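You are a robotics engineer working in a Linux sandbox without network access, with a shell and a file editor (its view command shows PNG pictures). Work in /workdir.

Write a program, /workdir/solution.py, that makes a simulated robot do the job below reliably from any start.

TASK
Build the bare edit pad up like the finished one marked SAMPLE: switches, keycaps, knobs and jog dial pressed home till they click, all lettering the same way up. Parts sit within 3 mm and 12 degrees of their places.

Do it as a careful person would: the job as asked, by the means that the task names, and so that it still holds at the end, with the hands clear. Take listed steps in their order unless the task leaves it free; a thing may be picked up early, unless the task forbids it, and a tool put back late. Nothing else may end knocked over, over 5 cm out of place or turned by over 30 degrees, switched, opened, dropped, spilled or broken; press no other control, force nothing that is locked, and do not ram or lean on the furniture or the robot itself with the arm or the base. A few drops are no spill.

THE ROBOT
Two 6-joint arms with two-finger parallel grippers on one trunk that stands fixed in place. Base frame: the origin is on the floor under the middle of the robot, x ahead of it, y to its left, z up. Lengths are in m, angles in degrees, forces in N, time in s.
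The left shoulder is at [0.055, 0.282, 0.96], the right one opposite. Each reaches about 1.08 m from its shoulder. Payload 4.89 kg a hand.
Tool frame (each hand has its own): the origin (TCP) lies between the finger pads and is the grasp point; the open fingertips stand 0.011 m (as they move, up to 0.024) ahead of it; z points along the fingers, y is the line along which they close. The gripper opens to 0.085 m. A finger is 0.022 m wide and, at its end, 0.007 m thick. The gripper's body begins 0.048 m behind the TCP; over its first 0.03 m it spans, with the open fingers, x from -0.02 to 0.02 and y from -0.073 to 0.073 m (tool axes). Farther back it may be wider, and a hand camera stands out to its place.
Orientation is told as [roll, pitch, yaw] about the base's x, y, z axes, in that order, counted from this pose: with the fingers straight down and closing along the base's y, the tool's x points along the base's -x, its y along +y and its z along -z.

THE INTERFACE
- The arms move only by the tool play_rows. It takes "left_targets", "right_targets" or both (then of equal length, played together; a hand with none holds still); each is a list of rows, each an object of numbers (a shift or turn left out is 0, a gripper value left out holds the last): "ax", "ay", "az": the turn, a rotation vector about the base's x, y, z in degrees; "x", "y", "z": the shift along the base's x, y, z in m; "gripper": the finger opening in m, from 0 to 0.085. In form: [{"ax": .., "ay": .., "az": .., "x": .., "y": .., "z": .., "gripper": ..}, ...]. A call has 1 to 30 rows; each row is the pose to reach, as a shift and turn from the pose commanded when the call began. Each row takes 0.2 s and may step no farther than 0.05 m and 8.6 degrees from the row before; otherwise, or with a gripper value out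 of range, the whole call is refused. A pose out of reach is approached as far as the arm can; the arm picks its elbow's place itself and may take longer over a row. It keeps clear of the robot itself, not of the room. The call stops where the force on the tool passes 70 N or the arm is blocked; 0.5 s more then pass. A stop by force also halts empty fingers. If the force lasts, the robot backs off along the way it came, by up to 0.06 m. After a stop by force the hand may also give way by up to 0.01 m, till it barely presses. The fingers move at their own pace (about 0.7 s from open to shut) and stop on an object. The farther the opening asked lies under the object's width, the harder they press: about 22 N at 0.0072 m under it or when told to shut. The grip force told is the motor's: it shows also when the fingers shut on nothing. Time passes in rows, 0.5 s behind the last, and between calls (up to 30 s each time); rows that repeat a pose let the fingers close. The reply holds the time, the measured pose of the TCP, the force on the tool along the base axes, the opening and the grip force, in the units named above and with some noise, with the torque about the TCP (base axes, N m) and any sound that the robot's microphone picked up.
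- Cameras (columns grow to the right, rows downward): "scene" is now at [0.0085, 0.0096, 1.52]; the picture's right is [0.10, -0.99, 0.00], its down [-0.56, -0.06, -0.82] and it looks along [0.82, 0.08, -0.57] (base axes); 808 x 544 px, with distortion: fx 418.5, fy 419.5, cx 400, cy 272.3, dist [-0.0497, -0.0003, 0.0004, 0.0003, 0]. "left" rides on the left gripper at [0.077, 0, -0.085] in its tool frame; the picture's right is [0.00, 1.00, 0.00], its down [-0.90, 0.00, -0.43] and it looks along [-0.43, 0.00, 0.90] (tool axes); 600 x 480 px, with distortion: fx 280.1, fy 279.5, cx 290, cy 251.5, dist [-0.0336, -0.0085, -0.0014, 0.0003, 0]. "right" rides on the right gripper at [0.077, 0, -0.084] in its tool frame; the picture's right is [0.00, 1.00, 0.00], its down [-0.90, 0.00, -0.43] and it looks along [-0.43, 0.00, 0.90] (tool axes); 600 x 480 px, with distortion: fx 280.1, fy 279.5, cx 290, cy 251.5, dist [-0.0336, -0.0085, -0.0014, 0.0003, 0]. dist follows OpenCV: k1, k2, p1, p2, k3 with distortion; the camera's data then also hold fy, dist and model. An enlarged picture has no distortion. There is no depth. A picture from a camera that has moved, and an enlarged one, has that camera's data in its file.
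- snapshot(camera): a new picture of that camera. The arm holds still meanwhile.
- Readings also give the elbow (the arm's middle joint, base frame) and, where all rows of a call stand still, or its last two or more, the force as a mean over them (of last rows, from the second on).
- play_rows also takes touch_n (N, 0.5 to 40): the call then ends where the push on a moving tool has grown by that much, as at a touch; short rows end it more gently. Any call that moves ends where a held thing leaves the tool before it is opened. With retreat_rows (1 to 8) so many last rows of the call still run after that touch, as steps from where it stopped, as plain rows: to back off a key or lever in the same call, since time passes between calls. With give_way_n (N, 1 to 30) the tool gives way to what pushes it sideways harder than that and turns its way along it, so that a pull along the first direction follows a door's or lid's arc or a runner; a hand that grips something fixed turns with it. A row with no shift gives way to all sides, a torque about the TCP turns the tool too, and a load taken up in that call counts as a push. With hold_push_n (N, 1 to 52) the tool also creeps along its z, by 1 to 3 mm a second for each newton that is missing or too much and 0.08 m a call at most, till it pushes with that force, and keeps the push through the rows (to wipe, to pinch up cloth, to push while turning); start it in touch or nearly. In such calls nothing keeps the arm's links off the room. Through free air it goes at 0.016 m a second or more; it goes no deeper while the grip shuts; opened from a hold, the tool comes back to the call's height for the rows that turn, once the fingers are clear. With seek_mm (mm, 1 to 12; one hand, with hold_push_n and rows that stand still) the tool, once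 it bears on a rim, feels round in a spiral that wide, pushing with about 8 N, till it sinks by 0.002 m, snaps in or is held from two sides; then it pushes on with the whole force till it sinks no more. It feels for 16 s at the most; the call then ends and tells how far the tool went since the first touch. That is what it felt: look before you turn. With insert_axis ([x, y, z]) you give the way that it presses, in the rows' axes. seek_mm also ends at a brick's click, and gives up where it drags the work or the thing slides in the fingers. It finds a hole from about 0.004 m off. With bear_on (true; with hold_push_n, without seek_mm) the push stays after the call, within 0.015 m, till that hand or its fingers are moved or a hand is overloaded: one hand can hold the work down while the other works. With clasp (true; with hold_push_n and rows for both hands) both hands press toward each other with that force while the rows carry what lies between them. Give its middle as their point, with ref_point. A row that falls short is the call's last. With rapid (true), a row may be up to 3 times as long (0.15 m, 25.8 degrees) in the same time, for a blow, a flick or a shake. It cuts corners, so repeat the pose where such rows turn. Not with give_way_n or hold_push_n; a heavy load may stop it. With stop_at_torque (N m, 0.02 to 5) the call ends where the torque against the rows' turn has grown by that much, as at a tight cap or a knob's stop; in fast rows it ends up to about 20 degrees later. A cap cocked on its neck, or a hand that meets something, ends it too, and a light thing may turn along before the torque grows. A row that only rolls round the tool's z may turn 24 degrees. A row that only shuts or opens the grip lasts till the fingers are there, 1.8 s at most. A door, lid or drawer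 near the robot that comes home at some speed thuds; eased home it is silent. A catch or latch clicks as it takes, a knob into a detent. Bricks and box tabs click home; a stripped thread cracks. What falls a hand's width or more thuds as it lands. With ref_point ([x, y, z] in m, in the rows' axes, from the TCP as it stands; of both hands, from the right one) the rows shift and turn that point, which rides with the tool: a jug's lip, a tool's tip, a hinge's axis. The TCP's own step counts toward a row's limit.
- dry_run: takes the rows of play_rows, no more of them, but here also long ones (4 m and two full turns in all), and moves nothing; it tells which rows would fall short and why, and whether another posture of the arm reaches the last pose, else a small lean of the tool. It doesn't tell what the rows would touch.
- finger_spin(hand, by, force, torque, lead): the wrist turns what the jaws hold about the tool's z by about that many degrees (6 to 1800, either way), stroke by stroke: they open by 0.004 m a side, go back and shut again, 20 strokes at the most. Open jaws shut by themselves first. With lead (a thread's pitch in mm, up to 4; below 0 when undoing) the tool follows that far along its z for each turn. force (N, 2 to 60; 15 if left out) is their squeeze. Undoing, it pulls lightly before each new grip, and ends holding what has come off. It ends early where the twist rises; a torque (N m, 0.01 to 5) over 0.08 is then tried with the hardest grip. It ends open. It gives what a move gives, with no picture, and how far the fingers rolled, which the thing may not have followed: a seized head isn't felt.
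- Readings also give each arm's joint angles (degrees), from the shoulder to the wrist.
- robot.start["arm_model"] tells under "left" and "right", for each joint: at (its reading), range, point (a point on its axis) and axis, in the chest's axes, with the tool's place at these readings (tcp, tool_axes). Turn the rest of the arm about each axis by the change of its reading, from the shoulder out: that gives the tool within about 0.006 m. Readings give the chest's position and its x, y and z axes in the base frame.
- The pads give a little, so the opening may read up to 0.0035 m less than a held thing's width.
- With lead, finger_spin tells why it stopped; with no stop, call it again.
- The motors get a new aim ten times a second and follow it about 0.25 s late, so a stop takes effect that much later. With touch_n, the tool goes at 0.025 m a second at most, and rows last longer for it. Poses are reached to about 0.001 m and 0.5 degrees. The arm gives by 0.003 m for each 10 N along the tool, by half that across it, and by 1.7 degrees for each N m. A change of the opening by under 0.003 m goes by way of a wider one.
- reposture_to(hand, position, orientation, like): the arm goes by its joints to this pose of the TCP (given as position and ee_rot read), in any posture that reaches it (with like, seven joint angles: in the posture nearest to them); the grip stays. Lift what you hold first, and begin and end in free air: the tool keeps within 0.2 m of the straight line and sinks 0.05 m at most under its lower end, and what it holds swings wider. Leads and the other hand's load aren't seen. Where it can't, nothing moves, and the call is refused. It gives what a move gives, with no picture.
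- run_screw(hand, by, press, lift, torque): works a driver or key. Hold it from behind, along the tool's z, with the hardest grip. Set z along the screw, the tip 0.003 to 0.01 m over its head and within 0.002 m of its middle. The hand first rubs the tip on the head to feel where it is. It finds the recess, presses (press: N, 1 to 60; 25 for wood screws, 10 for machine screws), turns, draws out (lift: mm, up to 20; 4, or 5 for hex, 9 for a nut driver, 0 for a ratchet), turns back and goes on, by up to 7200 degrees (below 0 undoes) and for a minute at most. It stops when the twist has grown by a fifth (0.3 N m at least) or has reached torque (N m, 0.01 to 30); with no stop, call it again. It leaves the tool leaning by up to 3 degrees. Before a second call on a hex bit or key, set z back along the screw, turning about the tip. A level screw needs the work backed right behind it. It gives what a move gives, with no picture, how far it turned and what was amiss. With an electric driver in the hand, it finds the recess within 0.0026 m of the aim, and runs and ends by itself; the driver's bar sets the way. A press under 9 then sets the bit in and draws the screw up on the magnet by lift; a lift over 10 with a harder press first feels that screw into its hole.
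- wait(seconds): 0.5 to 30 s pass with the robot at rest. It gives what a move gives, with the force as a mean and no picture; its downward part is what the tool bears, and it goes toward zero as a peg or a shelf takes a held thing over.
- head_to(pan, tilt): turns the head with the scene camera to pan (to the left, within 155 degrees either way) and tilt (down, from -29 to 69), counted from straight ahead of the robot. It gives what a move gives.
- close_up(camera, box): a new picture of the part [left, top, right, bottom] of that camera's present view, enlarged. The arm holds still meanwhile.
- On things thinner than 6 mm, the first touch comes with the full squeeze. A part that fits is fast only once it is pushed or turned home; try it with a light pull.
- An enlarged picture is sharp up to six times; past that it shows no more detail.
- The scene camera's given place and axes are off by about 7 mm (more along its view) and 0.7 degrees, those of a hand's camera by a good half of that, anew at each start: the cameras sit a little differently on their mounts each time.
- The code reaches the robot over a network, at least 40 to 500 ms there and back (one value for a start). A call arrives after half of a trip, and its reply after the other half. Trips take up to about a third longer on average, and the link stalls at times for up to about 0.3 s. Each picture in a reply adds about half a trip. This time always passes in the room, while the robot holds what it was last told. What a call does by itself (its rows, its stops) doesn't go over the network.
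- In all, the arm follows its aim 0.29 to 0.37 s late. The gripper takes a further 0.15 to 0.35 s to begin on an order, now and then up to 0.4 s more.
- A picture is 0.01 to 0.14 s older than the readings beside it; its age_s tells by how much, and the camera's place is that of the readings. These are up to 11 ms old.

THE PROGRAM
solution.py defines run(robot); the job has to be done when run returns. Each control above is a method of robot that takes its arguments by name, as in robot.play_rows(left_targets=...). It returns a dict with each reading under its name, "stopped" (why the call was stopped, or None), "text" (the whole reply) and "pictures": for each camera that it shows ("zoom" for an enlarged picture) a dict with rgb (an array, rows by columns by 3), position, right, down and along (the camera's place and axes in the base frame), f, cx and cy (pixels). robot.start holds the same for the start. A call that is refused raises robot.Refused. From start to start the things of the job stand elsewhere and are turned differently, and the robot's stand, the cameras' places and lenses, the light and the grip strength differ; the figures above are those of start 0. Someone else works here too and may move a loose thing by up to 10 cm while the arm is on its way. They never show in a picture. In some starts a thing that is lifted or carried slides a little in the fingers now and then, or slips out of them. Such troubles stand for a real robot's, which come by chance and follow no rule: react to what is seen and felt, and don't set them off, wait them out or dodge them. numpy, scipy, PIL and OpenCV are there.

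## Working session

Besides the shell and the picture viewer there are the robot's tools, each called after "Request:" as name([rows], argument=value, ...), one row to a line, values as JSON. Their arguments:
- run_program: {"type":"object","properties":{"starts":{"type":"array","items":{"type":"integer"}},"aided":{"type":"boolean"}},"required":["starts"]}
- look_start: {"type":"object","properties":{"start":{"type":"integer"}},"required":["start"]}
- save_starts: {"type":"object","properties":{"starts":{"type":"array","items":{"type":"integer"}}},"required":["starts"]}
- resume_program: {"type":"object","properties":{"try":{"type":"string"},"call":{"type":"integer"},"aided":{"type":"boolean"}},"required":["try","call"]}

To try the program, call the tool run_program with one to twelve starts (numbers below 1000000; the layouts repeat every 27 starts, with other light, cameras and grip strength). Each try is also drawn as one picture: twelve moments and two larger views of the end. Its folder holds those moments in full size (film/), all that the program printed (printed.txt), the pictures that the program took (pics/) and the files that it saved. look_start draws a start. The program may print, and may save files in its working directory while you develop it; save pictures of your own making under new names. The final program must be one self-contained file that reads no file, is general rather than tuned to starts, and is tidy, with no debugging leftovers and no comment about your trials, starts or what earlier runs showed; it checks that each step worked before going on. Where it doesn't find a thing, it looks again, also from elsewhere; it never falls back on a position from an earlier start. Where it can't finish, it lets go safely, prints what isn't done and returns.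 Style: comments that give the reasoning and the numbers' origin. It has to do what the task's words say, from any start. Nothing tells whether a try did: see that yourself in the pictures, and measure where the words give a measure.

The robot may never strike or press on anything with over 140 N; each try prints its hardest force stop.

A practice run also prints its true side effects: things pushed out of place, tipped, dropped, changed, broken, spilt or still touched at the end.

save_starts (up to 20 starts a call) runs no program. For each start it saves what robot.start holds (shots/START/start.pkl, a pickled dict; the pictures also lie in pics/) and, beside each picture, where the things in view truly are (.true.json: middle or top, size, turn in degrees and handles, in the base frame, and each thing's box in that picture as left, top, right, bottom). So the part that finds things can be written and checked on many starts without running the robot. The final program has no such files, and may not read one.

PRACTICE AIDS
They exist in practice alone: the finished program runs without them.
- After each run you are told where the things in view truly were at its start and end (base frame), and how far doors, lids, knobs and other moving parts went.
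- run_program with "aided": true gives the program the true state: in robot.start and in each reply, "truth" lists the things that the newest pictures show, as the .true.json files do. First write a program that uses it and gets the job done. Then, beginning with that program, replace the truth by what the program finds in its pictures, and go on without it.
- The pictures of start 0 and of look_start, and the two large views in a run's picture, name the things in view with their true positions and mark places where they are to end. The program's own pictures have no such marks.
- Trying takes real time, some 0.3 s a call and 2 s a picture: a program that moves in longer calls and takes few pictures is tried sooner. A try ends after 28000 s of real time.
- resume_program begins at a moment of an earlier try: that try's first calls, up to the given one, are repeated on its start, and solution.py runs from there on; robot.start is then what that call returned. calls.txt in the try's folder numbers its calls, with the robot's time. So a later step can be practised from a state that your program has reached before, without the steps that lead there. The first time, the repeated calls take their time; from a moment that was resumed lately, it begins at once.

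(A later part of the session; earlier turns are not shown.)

Request:
run_program(starts=[0,2,3,4,16,19,25,10])

```text
start 0: the program ran to its end; ended at 39 s after 59 calls; force stops 0; side effects: none; picture: runs/014_start0/film.png
truly, at the start (base frame, m): bare edit pad middle [0.795, 0.15, 0.798], turned -90.0 degrees; key switch middle [0.829, 0.489, 0.787], turned -5.0 degrees; rec keycap middle [0.679, 0.133, 0.786], turned 155.0 degrees; key switch middle [0.835, 0.379, 0.787], turned 89.0 degrees; play keycap middle [0.693, -0.094, 0.786], turned 108.0 degrees; key switch middle [0.699, 0.108, 0.787], turned 127.0 degrees; stop keycap middle [0.762, -0.159, 0.786], turned 39.0 degrees; key switch middle [0.684, 0.231, 0.787], turned -164.0 degrees; loop keycap middle [0.706, -0.017, 0.786], turned -3.0 degrees; key switch middle [0.865, 0.505, 0.787], turned -91.0 degrees; undo keycap middle [0.897, 0.077, 0.786], turned -148.0 degrees; key switch middle [0.834, 0.44, 0.787], turned -120.0 degrees; mark keycap middle [0.882, 0.121, 0.786], turned -71.0 degrees; key switch middle [0.698, 0.038, 0.787], turned -173.0 degrees; solo keycap middle [0.669, -0.046, 0.786], turned 162.0 degrees; key switch middle [0.68, 0.176, 0.787], turned 45.0 degrees
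truly, at the end (base frame, m): bare edit pad middle [0.795, 0.15, 0.798], turned -90.0 degrees; key switch middle [0.829, 0.489, 0.787], turned -5.0 degrees; rec keycap middle [0.679, 0.133, 0.786], turned 155.0 degrees; key switch middle [0.835, 0.379, 0.787], turned 89.0 degrees; play keycap middle [0.693, -0.094, 0.786], turned 108.0 degrees; key switch middle [0.699, 0.108, 0.787], turned 127.0 degrees; stop keycap middle [0.762, -0.159, 0.786], turned 39.0 degrees; key switch middle [0.684, 0.231, 0.787], turned -164.0 degrees; loop keycap middle [0.706, -0.017, 0.786], turned -3.0 degrees; undo keycap middle [0.897, 0.077, 0.786], turned -148.0 degrees; mark keycap middle [0.882, 0.121, 0.786], turned -71.0 degrees; key switch middle [0.698, 0.038, 0.787], turned -173.0 degrees; solo keycap middle [0.669, -0.046, 0.786], turned 162.0 degrees; key switch middle [0.68, 0.176, 0.787], turned 45.0 degrees; save keycap middle [0.882, 0.201, 0.786], turned 76.0 degrees; small pad knob middle [0.782, 0.542, 0.788], turned -162.0 degrees
Stopped: the sample can't be read
Not done: switch, switch, switch, switch, switch, switch, switch, switch, knob, knob, jog dial

start 2: the program ran to its end; ended at 45 s after 58 calls; force stops 0; side effects: none; picture: runs/014_start2/film.png
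truly, at the start (base frame, m): bare edit pad middle [0.795, 0.0, 0.798], turned -90.0 degrees; key switch middle [0.756, 0.119, 0.788], turned 13.0 degrees; rec keycap middle [0.746, -0.156, 0.786], turned -84.0 degrees; key switch middle [0.685, 0.066, 0.787], turned -51.0 degrees; play keycap middle [0.792, -0.429, 0.786], turned 119.0 degrees; key switch middle [0.679, 0.114, 0.787], turned 7.0 degrees; stop keycap middle [0.69, -0.31, 0.786], turned 156.0 degrees; key switch middle [0.67, 0.257, 0.787], turned -91.0 degrees; loop keycap middle [0.695, -0.149, 0.786], turned -147.0 degrees; key switch middle [0.878, -0.018, 0.787], turned -56.0 degrees; undo keycap middle [0.741, -0.34, 0.786], turned 57.0 degrees; key switch middle [0.881, 0.366, 0.787], turned -37.0 degrees; mark keycap middle [0.706, -0.075, 0.786], turned 120.0 degrees; key switch middle [0.884, 0.226, 0.787], turned 43.0 degrees; solo keycap middle [0.719, -0.2, 0.786], turned -77.0 degrees; key switch middle [0.825, 0.283, 0.787], turned -3.0 degrees
truly, at the end (base frame, m): bare edit pad middle [0.795, 0.0, 0.798], turned -90.0 degrees; key switch middle [0.756, 0.119, 0.788], turned 13.0 degrees; rec keycap middle [0.746, -0.156, 0.786], turned -84.0 degrees; key switch middle [0.685, 0.066, 0.787], turned -51.0 degrees; play keycap middle [0.792, -0.429, 0.786], turned 119.0 degrees; key switch middle [0.679, 0.114, 0.787], turned 7.0 degrees; stop keycap middle [0.69, -0.31, 0.786], turned 156.0 degrees; key switch middle [0.67, 0.257, 0.787], turned -91.0 degrees; loop keycap middle [0.695, -0.149, 0.786], turned -147.0 degrees; key switch middle [0.878, -0.018, 0.787], turned -56.0 degrees; undo keycap middle [0.741, -0.34, 0.786], turned 57.0 degrees; key switch middle [0.881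, 0.366, 0.787], turned -37.0 degrees; mark keycap middle [0.706, -0.075, 0.786], turned 120.0 degrees; key switch middle [0.884, 0.226, 0.787], turned 43.0 degrees; solo keycap middle [0.719, -0.2, 0.786], turned -77.0 degrees; key switch middle [0.825, 0.283, 0.787], turned -3.0 degrees
Stopped: the sample can't be read
Not done: switch, switch, switch, switch, switch, switch, switch, switch, knob, knob, jog dial

start 3: the program ran to its end; ended at 29 s after 58 calls; force stops 0; side effects: none; picture: runs/014_start3/film.png
truly, at the start (base frame, m): bare edit pad middle [0.895, 0.2, 0.798], turned -90.0 degrees; key switch middle [0.786, 0.513, 0.787], turned -167.0 degrees; rec keycap middle [0.984, 0.224, 0.786], turned 61.0 degrees; key switch middle [0.976, 0.522, 0.787], turned -121.0 degrees; play keycap middle [0.829, 0.015, 0.786], turned 125.0 degrees; key switch middle [0.778, 0.151, 0.787], turned 29.0 degrees; stop keycap middle [0.838, -0.074, 0.786], turned -148.0 degrees; key switch middle [0.939, 0.373, 0.787], turned -118.0 degrees; loop keycap middle [0.78, 0.014, 0.786], turned -36.0 degrees; key switch middle [0.906, 0.323, 0.787], turned -165.0 degrees; undo keycap middle [0.769, -0.027, 0.786], turned 78.0 degrees; key switch middle [0.926, 0.414, 0.787], turned 180.0 degrees; mark keycap middle [0.887, -0.167, 0.786], turned 50.0 degrees; key switch middle [0.773, 0.437, 0.787], turned 36.0 degrees; solo keycap middle [0.816, 0.153, 0.786], turned -158.0 degrees; key switch middle [0.974, 0.338, 0.787], turned 176.0 degrees
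truly, at the end (base frame, m): bare edit pad middle [0.895, 0.2, 0.798], turned -90.0 degrees; rec keycap middle [0.984, 0.224, 0.786], turned 61.0 degrees; key switch middle [0.976, 0.522, 0.787], turned -121.0 degrees; play keycap middle [0.829, 0.015, 0.786], turned 125.0 degrees; key switch middle [0.778, 0.151, 0.787], turned 29.0 degrees; stop keycap middle [0.838, -0.074, 0.786], turned -148.0 degrees; key switch middle [0.939, 0.373, 0.787], turned -118.0 degrees; loop keycap middle [0.78, 0.014, 0.786], turned -36.0 degrees; key switch middle [0.906, 0.323, 0.787], turned -165.0 degrees; undo keycap middle [0.769, -0.027, 0.786], turned 78.0 degrees; key switch middle [0.926, 0.414, 0.787], turned 180.0 degrees; mark keycap middle [0.887, -0.167, 0.786], turned 50.0 degrees; key switch middle [0.773, 0.437, 0.787], turned 36.0 degrees; solo keycap middle [0.816, 0.153, 0.786], turned -158.0 degrees; key switch middle [0.974, 0.338, 0.787], turned 176.0 degrees; save keycap middle [0.813, 0.101, 0.786], turned -110.0 degrees
Stopped: the sample can't be read
Not done: switch, switch, switch, switch, switch, switch, switch, switch, knob, knob, jog dial

start 4: the program ran to its end; ended at 28 s after 56 calls; force stops 0; side effects: none; picture: runs/014_start4/film.png
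truly, at the start (base frame, m): bare edit pad middle [0.845, 0.05, 0.798], turned -90.0 degrees; key switch middle [0.763, 0.009, 0.787], turned 78.0 degrees; rec keycap middle [0.935, 0.017, 0.786], turned 0.0 degrees; play keycap middle [0.925, -0.027, 0.786], turned -137.0 degrees; key switch middle [0.718, 0.065, 0.787], turned 32.0 degrees; stop keycap middle [0.795, -0.27, 0.786], turned 174.0 degrees; key switch middle [0.937, 0.417, 0.787], turned -150.0 degrees; loop keycap middle [0.924, 0.181, 0.786], turned 33.0 degrees; key switch middle [0.769, 0.147, 0.787], turned 138.0 degrees; undo keycap middle [0.936, -0.372, 0.786], turned -16.0 degrees; key switch middle [0.828, 0.398, 0.787], turned 88.0 degrees; mark keycap middle [0.766, 0.068, 0.786], turned 133.0 degrees; key switch middle [0.892, 0.247, 0.787], turned -105.0 degrees; solo keycap middle [0.738, 0.119, 0.786], turned 75.0 degrees; key switch middle [0.769, -0.065, 0.787], turned 168.0 degrees; save keycap middle [0.792, -0.142, 0.786], turned -147.0 degrees
truly, at the end (base frame, m): bare edit pad middle [0.845, 0.05, 0.798], turned -90.0 degrees; key switch middle [0.763, 0.009, 0.787], turned 78.0 degrees; rec keycap middle [0.935, 0.017, 0.786], turned 0.0 degrees; key switch middle [0.928, 0.126, 0.787], turned 33.0 degrees; play keycap middle [0.925, -0.027, 0.786], turned -137.0 degrees; key switch middle [0.718, 0.065, 0.787], turned 32.0 degrees; stop keycap middle [0.795, -0.27, 0.786], turned 174.0 degrees; key switch middle [0.937, 0.417, 0.787], turned -150.0 degrees; loop keycap middle [0.924, 0.181, 0.786], turned 33.0 degrees; key switch middle [0.769, 0.147, 0.787], turned 138.0 degrees; undo keycap middle [0.936, -0.372, 0.786], turned -16.0 degrees; key switch middle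 [0.828, 0.398, 0.787], turned 88.0 degrees; mark keycap middle [0.766, 0.068, 0.786], turned 133.0 degrees; key switch middle [0.892, 0.247, 0.787], turned -105.0 degrees; solo keycap middle [0.738, 0.119, 0.786], turned 75.0 degrees; key switch middle [0.769, -0.065, 0.787], turned 168.0 degrees
Stopped: the sample can't be read
Not done: switch, switch, switch, switch, switch, switch, switch, switch, knob, knob, jog dial

start 16: the program ran to its end; ended at 26 s after 58 calls; force stops 0; side effects: none; picture: runs/014_start16/film.png
truly, at the start (base frame, m): bare edit pad middle [0.846, 0.189, 0.798], turned -89.0 degrees; key switch middle [0.734, 0.509, 0.787], turned -145.0 degrees; rec keycap middle [0.708, 0.101, 0.786], turned 71.0 degrees; key switch middle [0.692, 0.051, 0.787], turned 159.0 degrees; play keycap middle [0.748, -0.232, 0.786], turned 78.0 degrees; key switch middle [0.826, 0.498, 0.787], turned 8.0 degrees; stop keycap middle [0.785, 0.063, 0.786], turned 48.0 degrees; key switch middle [0.748, 0.277, 0.787], turned -137.0 degrees; loop keycap middle [0.683, 0.253, 0.786], turned 93.0 degrees; key switch middle [0.751, 0.121, 0.787], turned 141.0 degrees; undo keycap middle [0.711, -0.186, 0.786], turned 108.0 degrees; key switch middle [0.71, 0.583, 0.787], turned 42.0 degrees; mark keycap middle [0.73, -0.058, 0.786], turned -84.0 degrees; key switch middle [0.83, 0.334, 0.787], turned -56.0 degrees; solo keycap middle [0.747, 0.181, 0.786], turned 14.0 degrees; key switch middle [0.672, 0.165, 0.787], turned -128.0 degrees
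truly, at the end (base frame, m): bare edit pad middle [0.846, 0.189, 0.798], turned -89.0 degrees; key switch middle [0.734, 0.509, 0.787], turned -145.0 degrees; rec keycap middle [0.708, 0.101, 0.786], turned 71.0 degrees; key switch middle [0.692, 0.051, 0.787], turned 159.0 degrees; play keycap middle [0.748, -0.232, 0.786], turned 78.0 degrees; key switch middle [0.826, 0.498, 0.787], turned 8.0 degrees; stop keycap middle [0.785, 0.063, 0.786], turned 48.0 degrees; key switch middle [0.748, 0.277, 0.787], turned -137.0 degrees; loop keycap middle [0.683, 0.253, 0.786], turned 93.0 degrees; key switch middle [0.751, 0.121, 0.787], turned 141.0 degrees; undo keycap middle [0.711, -0.186, 0.786], turned 108.0 degrees; key switch middle [0.71, 0.583, 0.787], turned 42.0 degrees; mark keycap middle [0.73, -0.058, 0.786], turned -84.0 degrees; key switch middle [0.83, 0.334, 0.787], turned -56.0 degrees; solo keycap middle [0.747, 0.181, 0.786], turned 14.0 degrees; key switch middle [0.672, 0.165, 0.787], turned -128.0 degrees
Stopped: the sample can't be read
Not done: switch, switch, switch, switch, switch, switch, switch, switch, knob, knob, jog dial

start 19: the program ran to its end; ended at 49 s after 60 calls; force stops 0; side effects: none; picture: runs/014_start19/film.png
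truly, at the start (base frame, m): bare edit pad middle [0.862, 0.0, 0.798], turned 55.0 degrees; key switch middle [0.87, 0.355, 0.787], turned -24.0 degrees; rec keycap middle [0.865, -0.172, 0.786], turned -77.0 degrees; key switch middle [0.948, 0.382, 0.787], turned 4.0 degrees; play keycap middle [0.826, -0.382, 0.786], turned 85.0 degrees; key switch middle [0.847, 0.309, 0.787], turned -133.0 degrees; stop keycap middle [0.824, -0.177, 0.786], turned -139.0 degrees; key switch middle [0.995, 0.043, 0.787], turned -149.0 degrees; loop keycap middle [0.799, -0.138, 0.786], turned -80.0 degrees; key switch middle [0.799, 0.309, 0.787], turned 100.0 degrees; undo keycap middle [0.86, -0.294, 0.786], turned -92.0 degrees; key switch middle [0.921, 0.201, 0.787], turned 95.0 degrees; mark keycap middle [0.822, -0.291, 0.786], turned -19.0 degrees; key switch middle [0.991, -0.056, 0.787], turned 112.0 degrees; solo keycap middle [0.782, -0.207, 0.786], turned 91.0 degrees; key switch middle [0.778, 0.179, 0.787], turned 171.0 degrees
truly, at the end (base frame, m): bare edit pad middle [0.862, 0.0, 0.798], turned 55.0 degrees; key switch middle [0.87, 0.355, 0.787], turned -24.0 degrees; rec keycap middle [0.865, -0.172, 0.786], turned -77.0 degrees; key switch middle [0.948, 0.382, 0.787], turned 4.0 degrees; play keycap middle [0.826, -0.382, 0.786], turned 85.0 degrees; key switch middle [0.847, 0.309, 0.787], turned -133.0 degrees; stop keycap middle [0.824, -0.177, 0.786], turned -139.0 degrees; key switch middle [0.995, 0.043, 0.787], turned -149.0 degrees; loop keycap middle [0.799, -0.138, 0.786], turned -80.0 degrees; key switch middle [0.799, 0.309, 0.787], turned 100.0 degrees; undo keycap middle [0.86, -0.294, 0.786], turned -92.0 degrees; key switch middle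 [0.921, 0.201, 0.787], turned 95.0 degrees; mark keycap middle [0.822, -0.291, 0.786], turned -19.0 degrees; key switch middle [0.991, -0.056, 0.787], turned 112.0 degrees; solo keycap middle [0.782, -0.207, 0.786], turned 91.0 degrees; key switch middle [0.778, 0.179, 0.787], turned 171.0 degrees
Stopped: the sample can't be read
Not done: switch, switch, switch, switch, switch, switch, switch, switch, knob, knob, jog dial

start 25: the program ran to its end; ended at 1183 s after 845 calls; force stops 0; side effects: none; picture: runs/014_start25/film.png
truly, at the start (base frame, m): bare edit pad middle [0.814, 0.095, 0.798], turned -177.0 degrees; key switch middle [0.902, 0.323, 0.787], turned -168.0 degrees; rec keycap middle [0.798, -0.062, 0.786], turned -89.0 degrees; key switch middle [0.852, 0.402, 0.787], turned -127.0 degrees; play keycap middle [0.817, -0.006, 0.786], turned 163.0 degrees; key switch middle [0.721, 0.32, 0.787], turned 43.0 degrees; stop keycap middle [0.778, -0.22, 0.786], turned -77.0 degrees; key switch middle [0.744, -0.126, 0.787], turned 27.0 degrees; loop keycap middle [0.819, -0.11, 0.786], turned -73.0 degrees; key switch middle [0.721, 0.229, 0.787], turned 63.0 degrees; undo keycap middle [0.716, -0.024, 0.786], turned 179.0 degrees; key switch middle [0.878, 0.181, 0.787], turned 126.0 degrees; mark keycap middle [0.933, -0.355, 0.786], turned -16.0 degrees; key switch middle [0.759, -0.007, 0.787], turned -84.0 degrees; solo keycap middle [0.93, 0.01, 0.786], turned 171.0 degrees; key switch middle [0.863, -0.009, 0.787], turned 52.0 degrees
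truly, at the end (base frame, m): bare edit pad middle [0.813, 0.095, 0.798], turned -177.0 degrees; key switch middle [0.842, 0.076, 0.807], turned -177.0 degrees; rec keycap middle [0.886, 0.119, 0.817], turned -176.0 degrees; key switch middle [0.84, 0.116, 0.807], turned -87.0 degrees; play keycap middle [0.863, 0.118, 0.817], turned -177.0 degrees; stop keycap middle [0.84, 0.116, 0.817], turned -177.0 degrees; loop keycap middle [0.817, 0.115, 0.817], turned -177.0 degrees; key switch middle [0.863, 0.118, 0.807], turned 3.0 degrees; undo keycap middle [0.888, 0.079, 0.817], turned -177.0 degrees; key switch middle [0.888, 0.079, 0.807], turned 93.0 degrees; mark keycap middle [0.865, 0.078, 0.817], turned -177.0 degrees; key switch middle [0.819, 0.075, 0.807], turned -87.0 degrees; solo keycap middle [0.842, 0.076, 0.817], turned -177.0 degrees; key switch middle [0.865, 0.078, 0.807], turned 93.0 degrees; save keycap middle [0.819, 0.075, 0.817], turned -177.0 degrees; small pad knob middle [0.779, 0.064, 0.814], turned 129.0 degrees
The pad is built up.

start 10: the program ran to its end; ended at 25 s after 58 calls; force stops 0; side effects: none; picture: runs/014_start10/film.png
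truly, at the start (base frame, m): bare edit pad middle [0.895, 0.15, 0.798], turned -90.0 degrees; key switch middle [0.947, 0.379, 0.787], turned -162.0 degrees; rec keycap middle [0.796, 0.168, 0.786], turned -174.0 degrees; key switch middle [0.824, 0.265, 0.787], turned -40.0 degrees; play keycap middle [0.831, 0.007, 0.786], turned 130.0 degrees; stop keycap middle [0.875, -0.13, 0.786], turned -87.0 degrees; key switch middle [0.779, 0.05, 0.787], turned 12.0 degrees; loop keycap middle [0.997, 0.254, 0.786], turned -118.0 degrees; key switch middle [0.804, 0.49, 0.787], turned 141.0 degrees; undo keycap middle [0.984, -0.245, 0.786], turned 163.0 degrees; key switch middle [0.78, 0.223, 0.787], turned 83.0 degrees; mark keycap middle [0.926, -0.271, 0.786], turned 5.0 degrees; key switch middle [0.99, 0.168, 0.787], turned 120.0 degrees; solo keycap middle [0.817, -0.037, 0.786], turned -31.0 degrees; key switch middle [0.811, 0.129, 0.787], turned -106.0 degrees; save keycap middle [0.986, 0.069, 0.786], turned 61.0 degrees
truly, at the end (base frame, m): bare edit pad middle [0.895, 0.15, 0.798], turned -90.0 degrees; key switch middle [0.947, 0.379, 0.787], turned -162.0 degrees; rec keycap middle [0.796, 0.168, 0.786], turned -174.0 degrees; key switch middle [0.824, 0.265, 0.787], turned -40.0 degrees; play keycap middle [0.831, 0.007, 0.786], turned 130.0 degrees; stop keycap middle [0.875, -0.13, 0.786], turned -87.0 degrees; key switch middle [0.779, 0.05, 0.787], turned 12.0 degrees; loop keycap middle [0.997, 0.254, 0.786], turned -118.0 degrees; undo keycap middle [0.984, -0.245, 0.786], turned 163.0 degrees; key switch middle [0.78, 0.223, 0.787], turned 83.0 degrees; mark keycap middle [0.926, -0.271, 0.786], turned 5.0 degrees; key switch middle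 [0.99, 0.168, 0.787], turned 120.0 degrees; solo keycap middle [0.817, -0.037, 0.786], turned -31.0 degrees; key switch middle [0.811, 0.129, 0.787], turned -106.0 degrees; save keycap middle [0.986, 0.069, 0.786], turned 61.0 degrees; small pad knob middle [0.774, 0.421, 0.788], turned -50.0 degrees
Stopped: the sample can't be read
Not done: switch, switch, switch, switch, switch, switch, switch, switch, knob, knob, jog dial
```

```bash
cd /workdir && cat src/f_sample.py src/c_view.py src/d_fit.py
```

```text
# ----------------------------------------------------------------------------
# Reading the sample
# ----------------------------------------------------------------------------

BLANK = keycap("grey")
FINISHED = pad_shape(seats_for([BLANK] * len(SOCKETS), done=True))


def coloured_blobs(view):
    """Pixel, size and hue number of each compact patch of a strong colour."""
    blobs = []
    for number, hue in enumerate(HUES):
        mask = cv2.morphologyEx(np.uint8(view.masks[hue]), cv2.MORPH_OPEN, np.ones((3, 3)))
        for outline in cv2.findContours(mask, cv2.RETR_EXTERNAL, cv2.CHAIN_APPROX_NONE)[0]:
            moments = cv2.moments(cv2.convexHull(outline))
            sides = cv2.minAreaRect(outline)[1]
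            if moments["m00"] > 150 and min(sides) > 0.5 * max(sides):
                blobs.append([moments["m10"] / moments["m00"], moments["m01"] / moments["m00"],
                              np.sqrt(moments["m00"]), number])
    return np.reshape(blobs, (-1, 4))


def sample_poses(view):
    """The poses of a finished pad that would put its keycaps on the picture's best
    two-by-four pattern of coloured patches. Such a flat pattern leaves a half
    turn and the sense of the tilt open."""
    blobs = coloured_blobs(view)
    pixels, sizes, patterns = blobs[:, :2], blobs[:, 2], []
    for a, b in itertools.permutations(range(len(blobs)), 2):
        along = pixels[b] - pixels[a]
        if not 0.8 < norm(along) / sizes[a] < 1.7:
            continue
        for down in pixels - pixels[a]:
            steps = np.column_stack([along, down])
            if not 0.8 < np.linalg.det(steps) / (along @ along) < 2.4:
                continue
            exact = np.linalg.solve(steps, (pixels - pixels[a]).T).T
            misses = norm(exact - exact.round())
            for first in range(3):
                column, row = (exact.round() + [first, 0]).astype(int).T
                fits = (misses < 0.25) & np.isin(column, range(4)) & np.isin(row, range(2))
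                hues = len(set(blobs[fits, 3]))
                if hues >= 5:
                    patterns.append((hues - abs(unit(along) @ unit(down)),
                                     (column + 4 * row)[fits], pixels[fits]))
    if not patterns:
        return []
    _, numbers, pixels = best_of(patterns)
    _, turns, places, _ = cv2.solvePnPGeneric(
        SOCKETS[numbers], (pixels - view.centre) / view.focal, np.eye(3), view.dist,
        flags=cv2.SOLVEPNP_IPPE)
    to_top = pose_of(-UP * BLANK.home - BLANK.shape.middle)
    poses = [view.pose @ pose_of(place.ravel(), turn(np.degrees(spin.ravel()))) @ to_top
             for spin, place in zip(turns, places) if np.isfinite(spin).all()]
    return poses + [pose @ HALF_TURN for pose in poses]


def fit_sample(view):
    """The sample's pose, or None if the picture doesn't show it clearly."""
    fits = [(0, None)]
    for pose in sample_poses(view):
        for reach in (4 * MM, 2 * MM):
            pose = refine([view], FINISHED, pose, (X, Y, UP), (X, Y, UP), reach)
        fits.append((agreement(view, FINISHED, pose), pose))
    score, pose = best_of(fits)
    return pose if score > 0.5 else None


def cap_top(view, image, pose, half_width, half_height):
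    """A keycap's top (half sizes in mm) as seen from straight above."""
    across, up = np.meshgrid(np.arange(-half_width, half_width, 0.15) * MM,
                             np.arange(half_height, -half_height, -0.15) * MM)
    top = np.dstack([across, up, np.full_like(up, 2 * BLANK.shape.middle[2])])
    return view.sample(image, apply(pose, top))


def read_keycaps(view, sample):
    """Colour and lettering of the sample's keycaps, in the order of the sockets."""
    keycaps = []
    for place in SOCKETS:
        pose = sample @ pose_of(place + UP * BLANK.home)
        colour = max((*HUES, "white", "black"),
                     key=lambda name: cap_top(view, view.masks[name], pose, 6.5, 6.5).mean())
        keycaps.append(keycap(colour, cap_top(view, view.logs, pose, 6.6, 3.5)))
    return keycaps


def lettering_match(view, kind, pose):
    """How well a keycap's top correlates with the sample's, which was seen less sharply."""
    top = cv2.GaussianBlur(cap_top(view, view.logs, pose, 7.8, 4.7), (0, 0), 2)
    return cv2.matchTemplate(top, kind.lettering, cv2.TM_CCOEFF_NORMED).max()


def lettering_up(views, kind, pose):
    """Of a keycap's four quarter turns, the one whose lettering reads most like
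    the sample's; gives (correlation, pose)."""
    return best_of((np.mean([lettering_match(view, kind, turned) for view in views]), turned)
                   for turned in (spun(pose, angle) for angle in range(0, 360, 90)))


# ----------------------------------------------------------------------------
# Pictures
# ----------------------------------------------------------------------------

class View:
    """A picture with its camera. `mount_error` leads from the camera's given pose
    to its true one, `wood` is the desk's shade as this camera sees it, and
    `screens` are the corners of bodies that block the view."""

    def __init__(self, picture, mount_error=np.eye(4), wood=None, screens=()):
        self.wood = wood
        self.rgb = np.ascontiguousarray(picture["rgb"], np.uint8)
        axes = np.column_stack([picture[k] for k in ("right", "down", "along")])
        self.given = pose_of(picture["position"], Rotation.from_matrix(axes).as_matrix())
        self.pose = self.given @ mount_error
        self.focal = np.array([picture["f"], picture.get("fy", picture["f"])], float)
        self.centre = np.array([picture["cx"], picture["cy"]], float)
        self.dist = np.array(picture.get("dist", np.zeros(5)), float)
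        self.size = np.array(self.rgb.shape[1::-1])
        self.logs = log_picture(self.rgb, 1.0)
        self.unhidden = np.ones(self.rgb.shape[:2], np.uint8)
        for corners in screens:
            self.hide(corners)

    def outline(self, corners):
        return cv2.convexHull(np.int32(self.project(corners).clip(-9999, 9999).round()))

    def hide(self, corners):
        if len(corners):
            cv2.fillConvexPoly(self.unhidden, self.outline(corners), 0)
            cv2.polylines(self.unhidden, [self.outline(corners)], True, 0, 7)

    @property
    def eye(self):
        return self.pose[:3, 3]

    def scale_at(self, point):
        """Pixels per m at a point."""
        return self.focal[0] / ((point - self.eye) @ self.pose[:3, 2])

    def project(self, points):
        local = (points - self.eye) @ self.pose[:3, :3]
        flat = local[..., :2] / np.maximum(local[..., 2:], 1e-4)
        if self.dist.any():
            # The polynomial folds back outside the picture, hence the limit.
            k1, k2, p1, p2, k3 = self.dist
            flat = np.clip(flat, -4, 4)
            r2 = np.minimum((flat ** 2).sum(-1, keepdims=True), 2.5)
            tangential = np.array([p2, p1])
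            flat = flat * (1 + r2 * (k1 + r2 * (k2 + r2 * k3))
                           + 2 * (flat @ tangential)[..., None]) + r2 * tangential
        return self.centre + self.focal * flat

    def on_level(self, pixels, height):
        """Where the rays through pixels meet the level plane at a height."""
        flat = (np.reshape(pixels, (-1, 2)) - self.centre) / self.focal
        if self.dist.any():
            flat = cv2.undistortPoints(flat[:, None], np.eye(3), self.dist)[:, 0]
        rays = np.column_stack([flat, np.ones(len(flat))]) @ self.pose[:3, :3].T
        return self.eye + rays * (height - self.eye[2]) / np.minimum(rays[:, 2:], -1e-3)

    def shows(self, pixels):
        inside = np.clip(pixels, 3, self.size - 4)
        columns, rows = inside.astype(int).T
        return np.all(inside == pixels, axis=-1) & (self.unhidden[rows, columns] > 0)

    def sample(self, image, points):
        """An image of this view's size, read at a two-dimensional array of points."""
        pixels = self.project(points).astype(np.float32)
        return cv2.remap(image, pixels, None, cv2.INTER_LINEAR)

    @cached_property
    def shades(self):
        """Each pixel's two log colour ratios and its log brightness."""
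        logs = np.log(cv2.GaussianBlur(self.rgb.astype(np.float32), (0, 0), 0.8) + 8)
        return np.dstack([logs[..., :2] - logs[..., 1:], logs.mean(-1)])

    @cached_property
    def bare_desk(self):
        """Which pixels show the desk. Dark ones don't count: they may be the floor,
        or a glossy wall that mirrors the wood."""
        redness, warmth, light = tones(self.shades - self.wood)
        bare = (abs(redness) < 0.075) & (abs(warmth - 0.04) < 0.21) & (light > -0.75)
        return np.float32(bare * self.unhidden)

    def shadow(self):
        """How the light at each pixel differs from the usual, judged by the wood near it."""
        shades = np.float32(self.shades - self.wood)[::8, ::8]
        redness, warmth, _ = tones(shades)
        wooden = (abs(redness) < 0.075) & (abs(warmth - 0.13) < 0.25) & (self.unhidden[::8, ::8] > 0)
        wooden = np.float32(wooden)[..., None]
        near = (ndimage.gaussian_filter(shades * wooden, (5, 5, 0))
                / (ndimage.gaussian_filter(wooden, (5, 5, 0)) + 0.02))
        return cv2.resize(near, tuple(self.size))

    @cached_property
    def masks(self):
        """For each colour, how well each pixel fits it (0 to 1). Gloss and shade
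        shift the brightness, so white, grey and black overlap. Black goes on to 2,
        so that a black part stands out from the dark pad."""
        shades = self.shades - self.wood - self.shadow() * [0.5, 0.5, 0.85]
        redness, warmth, light = tones(shades)
        wood_and_grey = [(0, 0), (-0.2, -0.42)]
        nearest = np.argmin([norm(shades[..., :2] - hue)
                             for hue in (*HUES.values(), *wood_and_grey)], axis=0)
        plain = (nearest >= len(HUES)) * ramp(redness, 0.14, 0.08)
        neutral = plain * ramp(warmth, -0.14, -0.24)
        masks = {name: nearest == number for number, name in enumerate(HUES)}
        masks["white"] = neutral * ramp(light, -0.45, -0.15)
        masks["grey"] = neutral * ramp(light, -0.85, -0.45)
        masks["black"] = np.maximum(neutral * np.interp(light, [-1.9, -0.85, -0.25], [2, 1, 0]),
                                    plain * ramp(light, -0.65, -1.05))
        return {name: np.float32(mask * self.unhidden) for name, mask in masks.items()}


def tones(shades):
    """Redness, warmth and lightness. The desk and all greys lie on one line of hues;
    redness is the distance from that line."""
    return shades[..., 0] - 0.45 * shades[..., 1], shades[..., 1], shades[..., 2]


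# ----------------------------------------------------------------------------
# Fitting a shape's edges to pictures
# ----------------------------------------------------------------------------

FAINT = 0.02  # change of log brightness per pixel that wood grain and noise stay under


def log_picture(rgb, blur):
    """The offset keeps the grain of dark areas from looking like edges."""
    return cv2.GaussianBlur(np.log(rgb.astype(np.float32) + 25), (0, 0), blur)


def edge_pixels(view, shape, pose):
    """The shape's visible edge points, their pixels and the edges' normals there."""
    points, directions = shape.edges_seen(apply(inverse(pose), view.eye))
    pixels = view.project(apply(pose, points))
    along = unit(view.project(apply(pose, points + 0.1 * MM * directions)) - pixels)
    return points, pixels, along[:, ::-1] * [-1, 1]


def edge_scores(view, shape, poses, offsets, slack):
    """How well the picture bears out each pose at each offset. An edge counts if
    one of its direction lies within `slack` of it."""
    shrink = min(1.0, 1.5 / (slack * view.scale_at(poses[0][:3, 3])))
    small = cv2.resize(view.rgb, None, fx=shrink, fy=shrink, interpolation=cv2.INTER_AREA)
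    dv, du = np.gradient(log_picture(small, 0.7), axis=(0, 1))
    bins = 12
    across = np.array([norm(du * np.cos(a) + dv * np.sin(a))
                       for a in np.arange(bins) * np.pi / bins])
    across = (across - np.roll(across, bins // 2, axis=0)).clip(0)
    evidence = ndimage.maximum_filter(across / (across + 2 * FAINT), (1, 3, 3))
    # What is hidden or outside the picture speaks neither for nor against a pose.
    evidence = ndimage.gaussian_filter(evidence, (0, 0.8, 0.8)) - 0.3
    evidence *= cv2.resize(view.unhidden, small.shape[1::-1])
    evidence = np.pad(evidence, ((0, 0), (1, 1), (1, 1)))

    scores = []
    for pose in poses:
        points, _, normals = edge_pixels(view, shape, pose)
        thin = slice(None, None, len(points) // 250 + 1)
        slot = np.round(np.arctan2(*normals[thin].T[::-1]) * bins / np.pi).astype(int) % bins
        pixels = (view.project(apply(pose, points[thin]) + offsets[:, None]) + 0.5) * shrink + 1
        pixels = pixels.clip(0, np.array(evidence.shape[:0:-1]) - 1).astype(int)
        scores.append(evidence[slot, pixels[..., 1], pixels[..., 0]].mean(1))
    return np.array(scores)


def search(views, shape, poses, reach, step):
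    """Slides each pose to where it fits best within `reach`; gives (score, pose)."""
    offsets = grid(reach, step)
    scores = np.mean([edge_scores(view, shape, poses, offsets, step) for view in views], 0)
    return [(row.max(), shifted(pose, offsets[row.argmax()])) for row, pose in zip(scores, poses)]


def best_of(scored):
    return max(scored, key=lambda pair: pair[0])


def nearest_edges(view, shape, pose, reach):
    """For each visible edge point: the point, its normal in the picture, the way
    (pixels) along it to the likeliest edge, and how clear that edge is (0 to 1)."""
    points, pixels, normals = edge_pixels(view, shape, pose)
    reach = max(reach * view.scale_at(pose[:3, 3]), 1.2)
    seen = view.shows(pixels)
    points, pixels, normals = points[seen], pixels[seen], normals[seen]
    if not len(points):
        return points, normals, np.zeros(0), np.zeros(0)
    steps = np.arange(-round(4 * reach) - 2, round(4 * reach) + 3) * 0.5
    lines = (pixels[:, None] + steps[:, None] * normals[:, None]).astype(np.float32)
    slope = norm(np.gradient(cv2.remap(view.logs, lines, None, cv2.INTER_CUBIC,
                                       borderMode=cv2.BORDER_REPLICATE), 0.5, axis=1))
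    before, here, after = slope[:, :-2], slope[:, 1:-1], slope[:, 2:]
    clarity = here ** 2 / (here ** 2 + FAINT ** 2) * (here > before) * (here >= after)
    liking = clarity * here ** 0.3 * np.exp(-0.5 * (steps[1:-1] / reach) ** 2)
    peak = np.arange(len(points)), liking.argmax(1)
    bend = np.minimum(before[peak] - 2 * here[peak] + after[peak], -1e-9)
    ways = steps[1:-1][peak[1]] + np.clip(0.25 * (before[peak] - after[peak]) / bend, -0.3, 0.3)
    return points, normals, ways, clarity[peak]


def agreement(view, shape, pose, slack=0.3 * MM):
    """The share of the shape's visible edges that the picture shows in place."""
    _, _, ways, clarity = nearest_edges(view, shape, pose, slack)
    slack = max(slack * view.scale_at(pose[:3, 3]), 1.0)
    return (clarity * np.exp(-0.5 * (ways / slack) ** 2)).sum() / max(len(ways), 30)


def colour_agreement(view, shape, pose):
    """The share of the shape's picture that has the right colour."""
    eye = apply(inverse(pose), view.eye)
    faces = shape.faces[shape.in_sight(shape.faces[:, :3], eye)]
    areas = abs(faces[:, 3:6] @ unit(eye))
    points = apply(pose, faces[None, :, :3])
    return sum(view.sample(view.masks[COLOURS[int(colour)]], points)[0].clip(0, 1)
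               @ (areas * (faces[:, 6] == colour))
               for colour in np.unique(faces[:, 6])) / areas.sum()


def refine(views, shape, pose, slides=(X, Y), turns=(UP,), reach=1.0 * MM):
    """Draws a nearly right pose onto the pictures' edges, moving it only along
    `slides` and about `turns`. The reach narrows as the fit closes in."""
    radius = norm(shape.edges[:, :3]).max()

    def moved(x):  # all unknowns in mm, a turn as the way of the shape's rim
        spin = np.degrees(x[len(slides):] * MM / radius) @ np.reshape(turns, (-1, 3))
        return pose_of(pose[:3, 3] + x[:len(slides)] @ np.array(slides) * MM,
                       turn(spin) @ pose[:3, :3])

    nudges = np.eye(len(slides) + len(turns)) * 0.1
    for near in np.geomspace(reach, 0.25 * MM, 6):
        stiffness, pull = np.eye(len(nudges)) * 0.02, np.zeros(len(nudges))
        for view in views:
            points, normals, ways, clarity = nearest_edges(view, shape, pose, near)
            per_mm = view.scale_at(pose[:3, 3]) * MM
            pixels = view.project(apply(pose, points))
            rates = np.array([((view.project(apply(moved(x), points)) - pixels) * normals).sum(1)
                              for x in nudges]) / (0.1 * per_mm)
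            weights = clarity / (1 + (ways / max(near / MM * per_mm, 1.0)) ** 2)
            stiffness += (rates * weights) @ rates.T
            pull += (rates * weights) @ ways / per_mm
        pose = moved(np.linalg.solve(stiffness, pull))
    return pose
```

```bash
cd /workdir && cat src/a_geometry.py src/b_shapes.py src/bb_kit.py src/e_pad.py
```

```text
import itertools
from contextlib import suppress
from dataclasses import dataclass, replace
from functools import cached_property

import cv2
import numpy as np
from scipy import ndimage
from scipy.optimize import least_squares
from scipy.spatial import ConvexHull
from scipy.spatial.transform import Rotation

# ----------------------------------------------------------------------------
# Geometry. Lengths are in m, angles in degrees, poses are 4 x 4 matrices.
# ----------------------------------------------------------------------------

MM = 0.001
X, Y, UP = np.eye(3)
DOWNWARD = np.diag([-1.0, 1.0, -1.0])  # the tool's axes at roll, pitch, yaw 0


def turn(rotation_vector):
    return Rotation.from_rotvec(rotation_vector, degrees=True).as_matrix()


def turn_of(axes):
    return Rotation.from_matrix(axes).as_rotvec(degrees=True)


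def norm(vectors):
    return np.linalg.norm(vectors, axis=-1)


def unit(vectors):
    return vectors / np.maximum(norm(vectors), 1e-12)[..., None]


def wrap(angle):
    return (angle + 180) % 360 - 180


def angle_between(a, b):
    return np.degrees(np.arccos(np.clip(unit(a) @ unit(b), -1, 1)))


def heading(vector):
    return np.degrees(np.arctan2(vector[1], vector[0]))


def pose_of(place=(0, 0, 0), axes=np.eye(3)):
    pose = np.eye(4)
    pose[:3, :3], pose[:3, 3] = axes, place
    return pose


def shifted(pose, by):
    return pose_of(pose[:3, 3] + by, pose[:3, :3])


def inverse(pose):
    return np.linalg.inv(pose)


def tilt_of(pose):
    return angle_between(pose[:3, 2], UP)


def spun(pose, angle):
    return pose @ pose_of(axes=turn(UP * angle))


def apply(pose, points):
    return np.asarray(points) @ pose[:3, :3].T + pose[:3, 3]


def ramp(values, zero, one):
    return np.clip((values - zero) / (one - zero), 0, 1)


def lattice(*axes):
    return np.array(list(itertools.product(*axes)), float)


def grid(reach, step, first=X, second=Y):
    """Offsets on a square grid in the plane of two directions, out to a radius."""
    ticks = np.arange(-round(reach / step), round(reach / step) + 1) * step
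    offsets = (ticks[:, None, None] * first + ticks[:, None] * second).reshape(-1, 3)
    return offsets[norm(offsets) <= reach + step / 2]


# ----------------------------------------------------------------------------
# Shapes
# ----------------------------------------------------------------------------

@dataclass
class Shape:
    """Convex bodies, given by points on their edges and faces."""
    edges: np.ndarray    # rows: point, direction, and the normal if it is on a round wall
    faces: np.ndarray    # rows: point, normal scaled by the area, colour number
    hulls: list          # each body's corners
    planes: list         # each body's bounding planes

    def __add__(self, other):
        return Shape(np.vstack([self.edges, other.edges]), np.vstack([self.faces, other.faces]),
                     self.hulls + other.hulls, self.planes + other.planes)

    def at(self, place):
        return Shape(self.edges + np.pad(place, (0, 6)), self.faces + np.pad(place, (0, 4)),
                     [hull + place for hull in self.hulls],
                     [p - np.outer(p[:, :3] @ place, [0, 0, 0, 1]) for p in self.planes])

    @cached_property
    def corners(self):
        return np.vstack(self.hulls)

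    @cached_property
    def middle(self):
        return (self.corners.min(0) + self.corners.max(0)) / 2

    def in_sight(self, points, eye):
        """Whether the ray from each point to the eye misses all bodies. They are
        shrunk a little, so that a body's own near surface hides nothing."""
        clear = np.ones(len(points), bool)
        for planes in self.planes:
            outside = points @ planes[:, :3].T + planes[:, 3] + 0.1 * MM
            rate = (eye - points) @ planes[:, :3].T + 1e-12
            crossing = -outside / rate
            enters = np.where(rate < 0, crossing, 0).max(1).clip(0)
            clear &= enters >= np.where(rate > 0, crossing, 1).min(1)
        return clear

    def edges_seen(self, eye):
        points, directions, normals = np.hsplit(self.edges, 3)
        # A round wall makes an edge only where the view grazes it.
        seen = np.abs((normals * unit((eye - points) * [1, 1, 0])).sum(1)) < np.sin(np.pi / ROUND)
        seen[seen] = self.in_sight(points[seen], eye)
        return points[seen], directions[seen]

    def resting(self, axes):
        """The pose with these axes that has the middle over the origin and the
        lowest corner level with it."""
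        place = -axes @ self.middle
        place[2] = -(self.corners @ axes[2]).min()
        return pose_of(place, axes)


# Hues as log(red / green) and log(green / blue), less those of the desk's wood:
# that takes out the camera's colour cast and most of the shading.
HUES = {"red": (0.9, -0.3), "orange": (0.35, 0.75), "yellow": (-0.08, 0.85),
        "green": (-1.0, 0.2), "blue": (-0.7, -1.02), "purple": (0.23, -1.1)}
COLOURS = [*HUES, "white", "black", "grey"]
ROUND = 24  # sides of a round body


def body(colour, rings, sides=4, soft=(), longer=0.0, pitch=2.0, blunt=1.0):
    """An upright square or round body from rings of (half width, height), in mm.
    One ring alone is a printed patch. `soft` rings make no visible edge; nor do
    the last `blunt` mm before a corner. `longer` adds to the half width in x."""
    angles = (np.arange(sides) + 0.5) * 2 * np.pi / sides
    outward = np.column_stack([np.cos(angles), np.sin(angles), np.zeros(sides)])
    if sides == 4:
        outward = np.sign(outward)
    loops = np.array([outward * [half + longer, half, 0] + UP * z for half, z in rings])
    edges = []

    def add_edge(a, b, spare, normal=(0, 0, 0)):
        length = norm(b - a) - 2 * spare
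        count = max(1, round(length / pitch))
        for along in spare + (np.arange(count) + 0.5) / count * length:
            edges.append(np.r_[(a + unit(b - a) * along) * MM, unit(b - a), normal])

    for loop in np.delete(loops, soft, axis=0):
        for a, b, out in zip(loop, np.roll(loop, 1, axis=0), outward):
            if sides < ROUND:
                add_edge(a, b, blunt)
            else:
                edges.append(np.r_[a * MM, np.cross(UP, out), 0, 0, 0])
    for lower, upper in zip(loops, loops[1:]):
        for a, b, out in zip(lower, upper, outward):
            if b[2] - a[2] > pitch and blunt <= pitch / 2:
                add_edge(a, b, 0, out * (sides == ROUND))

    panels = []  # four-cornered; the ends are covered by a band round their middle
    bands = [loops[0] * [0.5, 0.5, 1], *loops, loops[-1] * [0.5, 0.5, 1]]
    for lower, upper in zip(bands, bands[1:]):
        a, b = (lower + upper) / 2, np.roll(lower + upper, 1, axis=0) / 2
        panels += [np.column_stack([(a + share * (b - a)) * MM, np.cross(upper - lower, b - a),
                                    np.full(sides, COLOURS.index(colour))])
                   for share in (0.2, 0.5, 0.8)]
    hulls = [loops.reshape(-1, 3) * MM] if len(rings) > 1 else []
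    return Shape(np.reshape(edges, (-1, 9)), np.vstack(panels), hulls,
                 [np.unique(ConvexHull(hull).equations.round(7), axis=0) for hull in hulls])


# ----------------------------------------------------------------------------
# The kit. Its sizes were measured in calibrated close-ups. A part's origin is
# the middle of its foot. The pad's is the middle of its top, with x along the
# lettering and y up it.
# ----------------------------------------------------------------------------

@dataclass(eq=False)
class Kind:
    name: str
    shape: Shape
    looks: list          # the share of each colour in its picture, for each way it may lie
    width: float         # between the fingers
    flank: tuple         # half length, foot and top (mm) of the side that a finger holds
    grip_step: int       # it can be gripped every so many degrees round its axis
    symmetry: int        # it is the same after this turn
    tipped: tuple        # the tilts at which it can lie, from its outline
    settling: float      # let go at this tilt, about half its tipping angle, it ends upright
    easy_lean: float     # a lean of the hand that still holds it well for pressing
    home: float          # its foot's height over the pad's top when it is home
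    stroke: float        # from there up to where it is clear of its socket or shaft
    lettering: np.ndarray = None


SWITCH = Kind("switch",
              body("black", [(5.8, 0), (6.8, 1.2), (6.8, 5.35)], soft=[0])
              + body("white", [(7.8, 5.35), (7.8, 9.9), (6.0, 11.6)])
              + body("red", [(3.5, 11.6)])
              + body("red", [(1.6, 11.6), (1.6, 14.8)], soft=[0, 1], blunt=2),
              [{"white": 0.55, "red": 0.15}, {"white": 0.25, "black": 0.5}],
              15.6 * MM, (7.8, 5.35, 9.9), 90, 90, (90, 77, 141), 22, 8, -5.2 * MM, 5.2 * MM)
KNOB = Kind("knob", body("black", [(9.45, 0), (9.45, 15.65), (8.5, 16.5)], ROUND)
            + body("black", [(3.05, 0)], ROUND),
            [{"black": 0.9}], 18.9 * MM, (4, 0, 15.6),
            15, 15, (90, 180), 24, 15, 1.6 * MM, 10 * MM)
DIAL = Kind("jog dial", body("grey", [(21.95, 0), (21.95, 14.4), (21.0, 15.3)], ROUND)
            + body("black", [(4.05, 0)], ROUND),
            [{"grey": 0.9}], 43.9 * MM, (5, 0, 14.4),
            15, 15, (90, 180), 35, 15, 1.6 * MM, 10 * MM)


def keycap(colour, lettering=None):
    return Kind(colour + " keycap", body(colour, [(8.8, 0), (8.8, 5.4), (7.57, 11.3)], soft=[1]),
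                [{colour: 0.8}], 17.8 * MM, (8.8, 0, 5.4),
                90, 360, (92, 105, 180), 32, 10, 6.6 * MM, 3 * MM, lettering)


def shaft(radius, nut):
    return (body("grey", [(nut, 0), (nut, 1.7)], 6, soft=[0], blunt=0.5)
            + body("grey", [(radius, 0), (radius, 11.6)], ROUND, soft=[0, 1], blunt=2))


PAD_HEIGHT = 24.4 * MM
CASE = body("black", [(49.6, -24.4), (49.6, -0.3)], soft=[0], longer=44.9, pitch=4, blunt=8)
SOCKET = body("black", [(7.5, 0)], pitch=3)
SOCKETS = np.array([[-74 + 23 * i, y, 0] for y in (20, -20) for i in range(4)]) * MM
SHAFTS = np.array([[36, 29, 0], [74, 29, 0], [55, -17, 0]]) * MM
# The room that the sample takes with its sign and stand, in its own frame. The
# stand has the desk's colour, so that pictures alone would take it for free desk.
SAMPLE_ROOM = body("grey", [(72, -45), (72, 18)], longer=38).at(Y * 10 * MM)


@dataclass(eq=False)
class Seat:
    kind: Kind
    place: np.ndarray     # on the pad's top
    bare: Shape = None    # what shows there while the part is missing
    under: object = None  # the seat that has to be filled first
    done: bool = False

    @property
    def foot(self):
        return self.place + UP * self.kind.home


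def seats_for(keycaps, done=False):
    """The pad's seats in the order of the task: switches, keycaps, knobs, dial."""
    switches = [Seat(SWITCH, place, SOCKET, done=done) for place in SOCKETS]
    return (switches
            + [Seat(kind, s.place, under=s, done=done) for kind, s in zip(keycaps, switches)]
            + [Seat(KNOB, place, shaft(3, 6.45), done=done) for place in SHAFTS[:2]]
            + [Seat(DIAL, SHAFTS[2], shaft(4, 7.4), done=done)])


def pad_shape(seats):
    return sum([s.kind.shape.at(s.foot) if s.done else s.bare.at(s.place)
                for s in seats if s.done or s.bare], CASE)


# ----------------------------------------------------------------------------
# Finding the bare pad, and calibrating a camera on its sockets
# ----------------------------------------------------------------------------

BARE = pad_shape(seats_for([]))
HALF_TURN = pose_of(2 * SOCKETS.mean(0), turn(UP * 180))  # leaves the sockets' pattern as it is


def dark_squares(view):
    """Middles and sides of the dark patches that would be squares if they lay
    level, as they would measure 1 m below the camera."""
    grey = cv2.GaussianBlur(cv2.cvtColor(view.rgb, cv2.COLOR_RGB2GRAY), (0, 0), 0.7)
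    found = []
    for level in np.geomspace(8, 200, 26):
        outlines, _ = cv2.findContours((grey < level).astype(np.uint8), cv2.RETR_LIST,
                                       cv2.CHAIN_APPROX_NONE)
        for outline in outlines:
            if not 80 < -cv2.contourArea(outline, oriented=True) < 20000:
                continue
            flat = view.on_level(outline, view.eye[2] - 1)[:, :2].astype(np.float32) / MM
            sides = cv2.minAreaRect(flat)[1]
            moments = cv2.moments(flat)
            if min(sides) > 0.82 * max(sides) and moments["m00"] > 0.86 * np.prod(sides):
                middle = np.array([moments["m10"], moments["m01"]]) / moments["m00"]
                found.append(np.r_[middle, np.sqrt(moments["m00"])] * MM)
    # A square shows at many grey levels: keep the median of its outlines.
    found, squares = np.reshape(found, (-1, 3)), []
    while len(found):
        same = norm(found[:, :2] - found[0, :2]) < 0.3 * found[0, 2]
        squares.append(np.median(found[same], axis=0))
        found = found[~same]
    return np.reshape(squares, (-1, 3))


def find_sockets(view):
    """The bare pad's pose from the pattern of its sockets, and the pixel of each
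    socket that shows (by its number); or None. The pattern's apparent size gives
    the height. It looks alike after a half turn, which the caller has to settle."""
    squares = dark_squares(view)
    if len(squares) < 6:
        return None
    spots = squares[:, :2] @ [1, 1j]
    pattern = SOCKETS[:, :2] @ [1, 1j]
    best = None
    for (a, b), ends in itertools.product(itertools.permutations(range(len(spots)), 2),
                                          ((0, 3), (1, 2))):
        factor = (spots[b] - spots[a]) / (pattern[ends[1]] - pattern[ends[0]])
        if not 12 * MM < squares[a, 2] / abs(factor) < 17 * MM:
            continue
        expected = spots[a] + factor * (pattern - pattern[ends[0]])
        misses = np.abs(expected[:, None] - spots) / abs(factor)
        cost = np.minimum(misses.min(1), 2 * MM).sum()
        seen = misses.min(1) < 2 * MM
        if seen.sum() >= 7 and (best is None or cost < best[0]):
            best = cost, np.flatnonzero(seen), spots[misses.argmin(1)[seen]]
    if best is None:
        return None
    _, numbers, spots = best
    factor, origin = np.polyfit(pattern[numbers], spots, 1)
    below = view.eye[2] - 1
    place = view.eye + ([origin.real, origin.imag, below] - view.eye) / abs(factor)
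    pixels = view.project(np.column_stack([spots.real, spots.imag, np.full(len(spots), below)]))
    return pose_of(place, turn(UP * np.angle(factor, deg=True))), dict(zip(numbers, pixels))


def half_turned(pad, sockets):
    """The other reading of the same pattern of sockets."""
    return pad @ HALF_TURN, {len(SOCKETS) - 1 - n: pixel for n, pixel in sockets.items()}


def solve_mount(sightings, pad, pad_spread):
    """The camera's mount error and the pad's pose that explain the sockets in
    several views at once, and the miss left (m). `pad_spread` tells how well
    the pad's x, y, z (mm) and turn are known already."""
    def unpack(x):
        return (pose_of(x[:3] * MM, turn(x[3:6])),
                pad @ pose_of(x[6:9] * MM, turn(UP * x[9])))

    def misses(x):
        mount_error, pose = unpack(x)
        rows = []
        for view, sockets in sightings:
            view.pose = view.given @ mount_error
            expected = view.project(apply(pose, SOCKETS[list(sockets)]))
            rows.append((expected - list(sockets.values())) / view.scale_at(pose[:3, 3]))
        return np.concatenate(rows).ravel() / MM

    # A faint pull toward the given mount, scaled by its stated error.
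    spread = np.r_[4, 4, 4, 0.4, 0.4, 0.4, pad_spread]
    x = least_squares(lambda x: np.r_[misses(x), 0.05 * x / spread], np.zeros(10),
                      loss="soft_l1", f_scale=0.15).x
    # Glare may spoil a socket or two; a whole view that doesn't fit still shows.
    return (*unpack(x), np.percentile(np.abs(misses(x)), 92) * MM)


def wood_shade(view, pad):
    """The desk's shade: the median of a band round the pad, which is mostly bare."""
    band = grid(0.15, 5 * MM)
    band = band[(np.abs(band[:, :2]) > CASE.corners.max(0)[:2] + 10 * MM).any(1)]
    pixels = view.project(apply(pad, band - UP * PAD_HEIGHT))
    columns, rows = pixels[view.shows(pixels)].astype(int).T
    return np.median(view.shades[rows, columns], axis=0)
```

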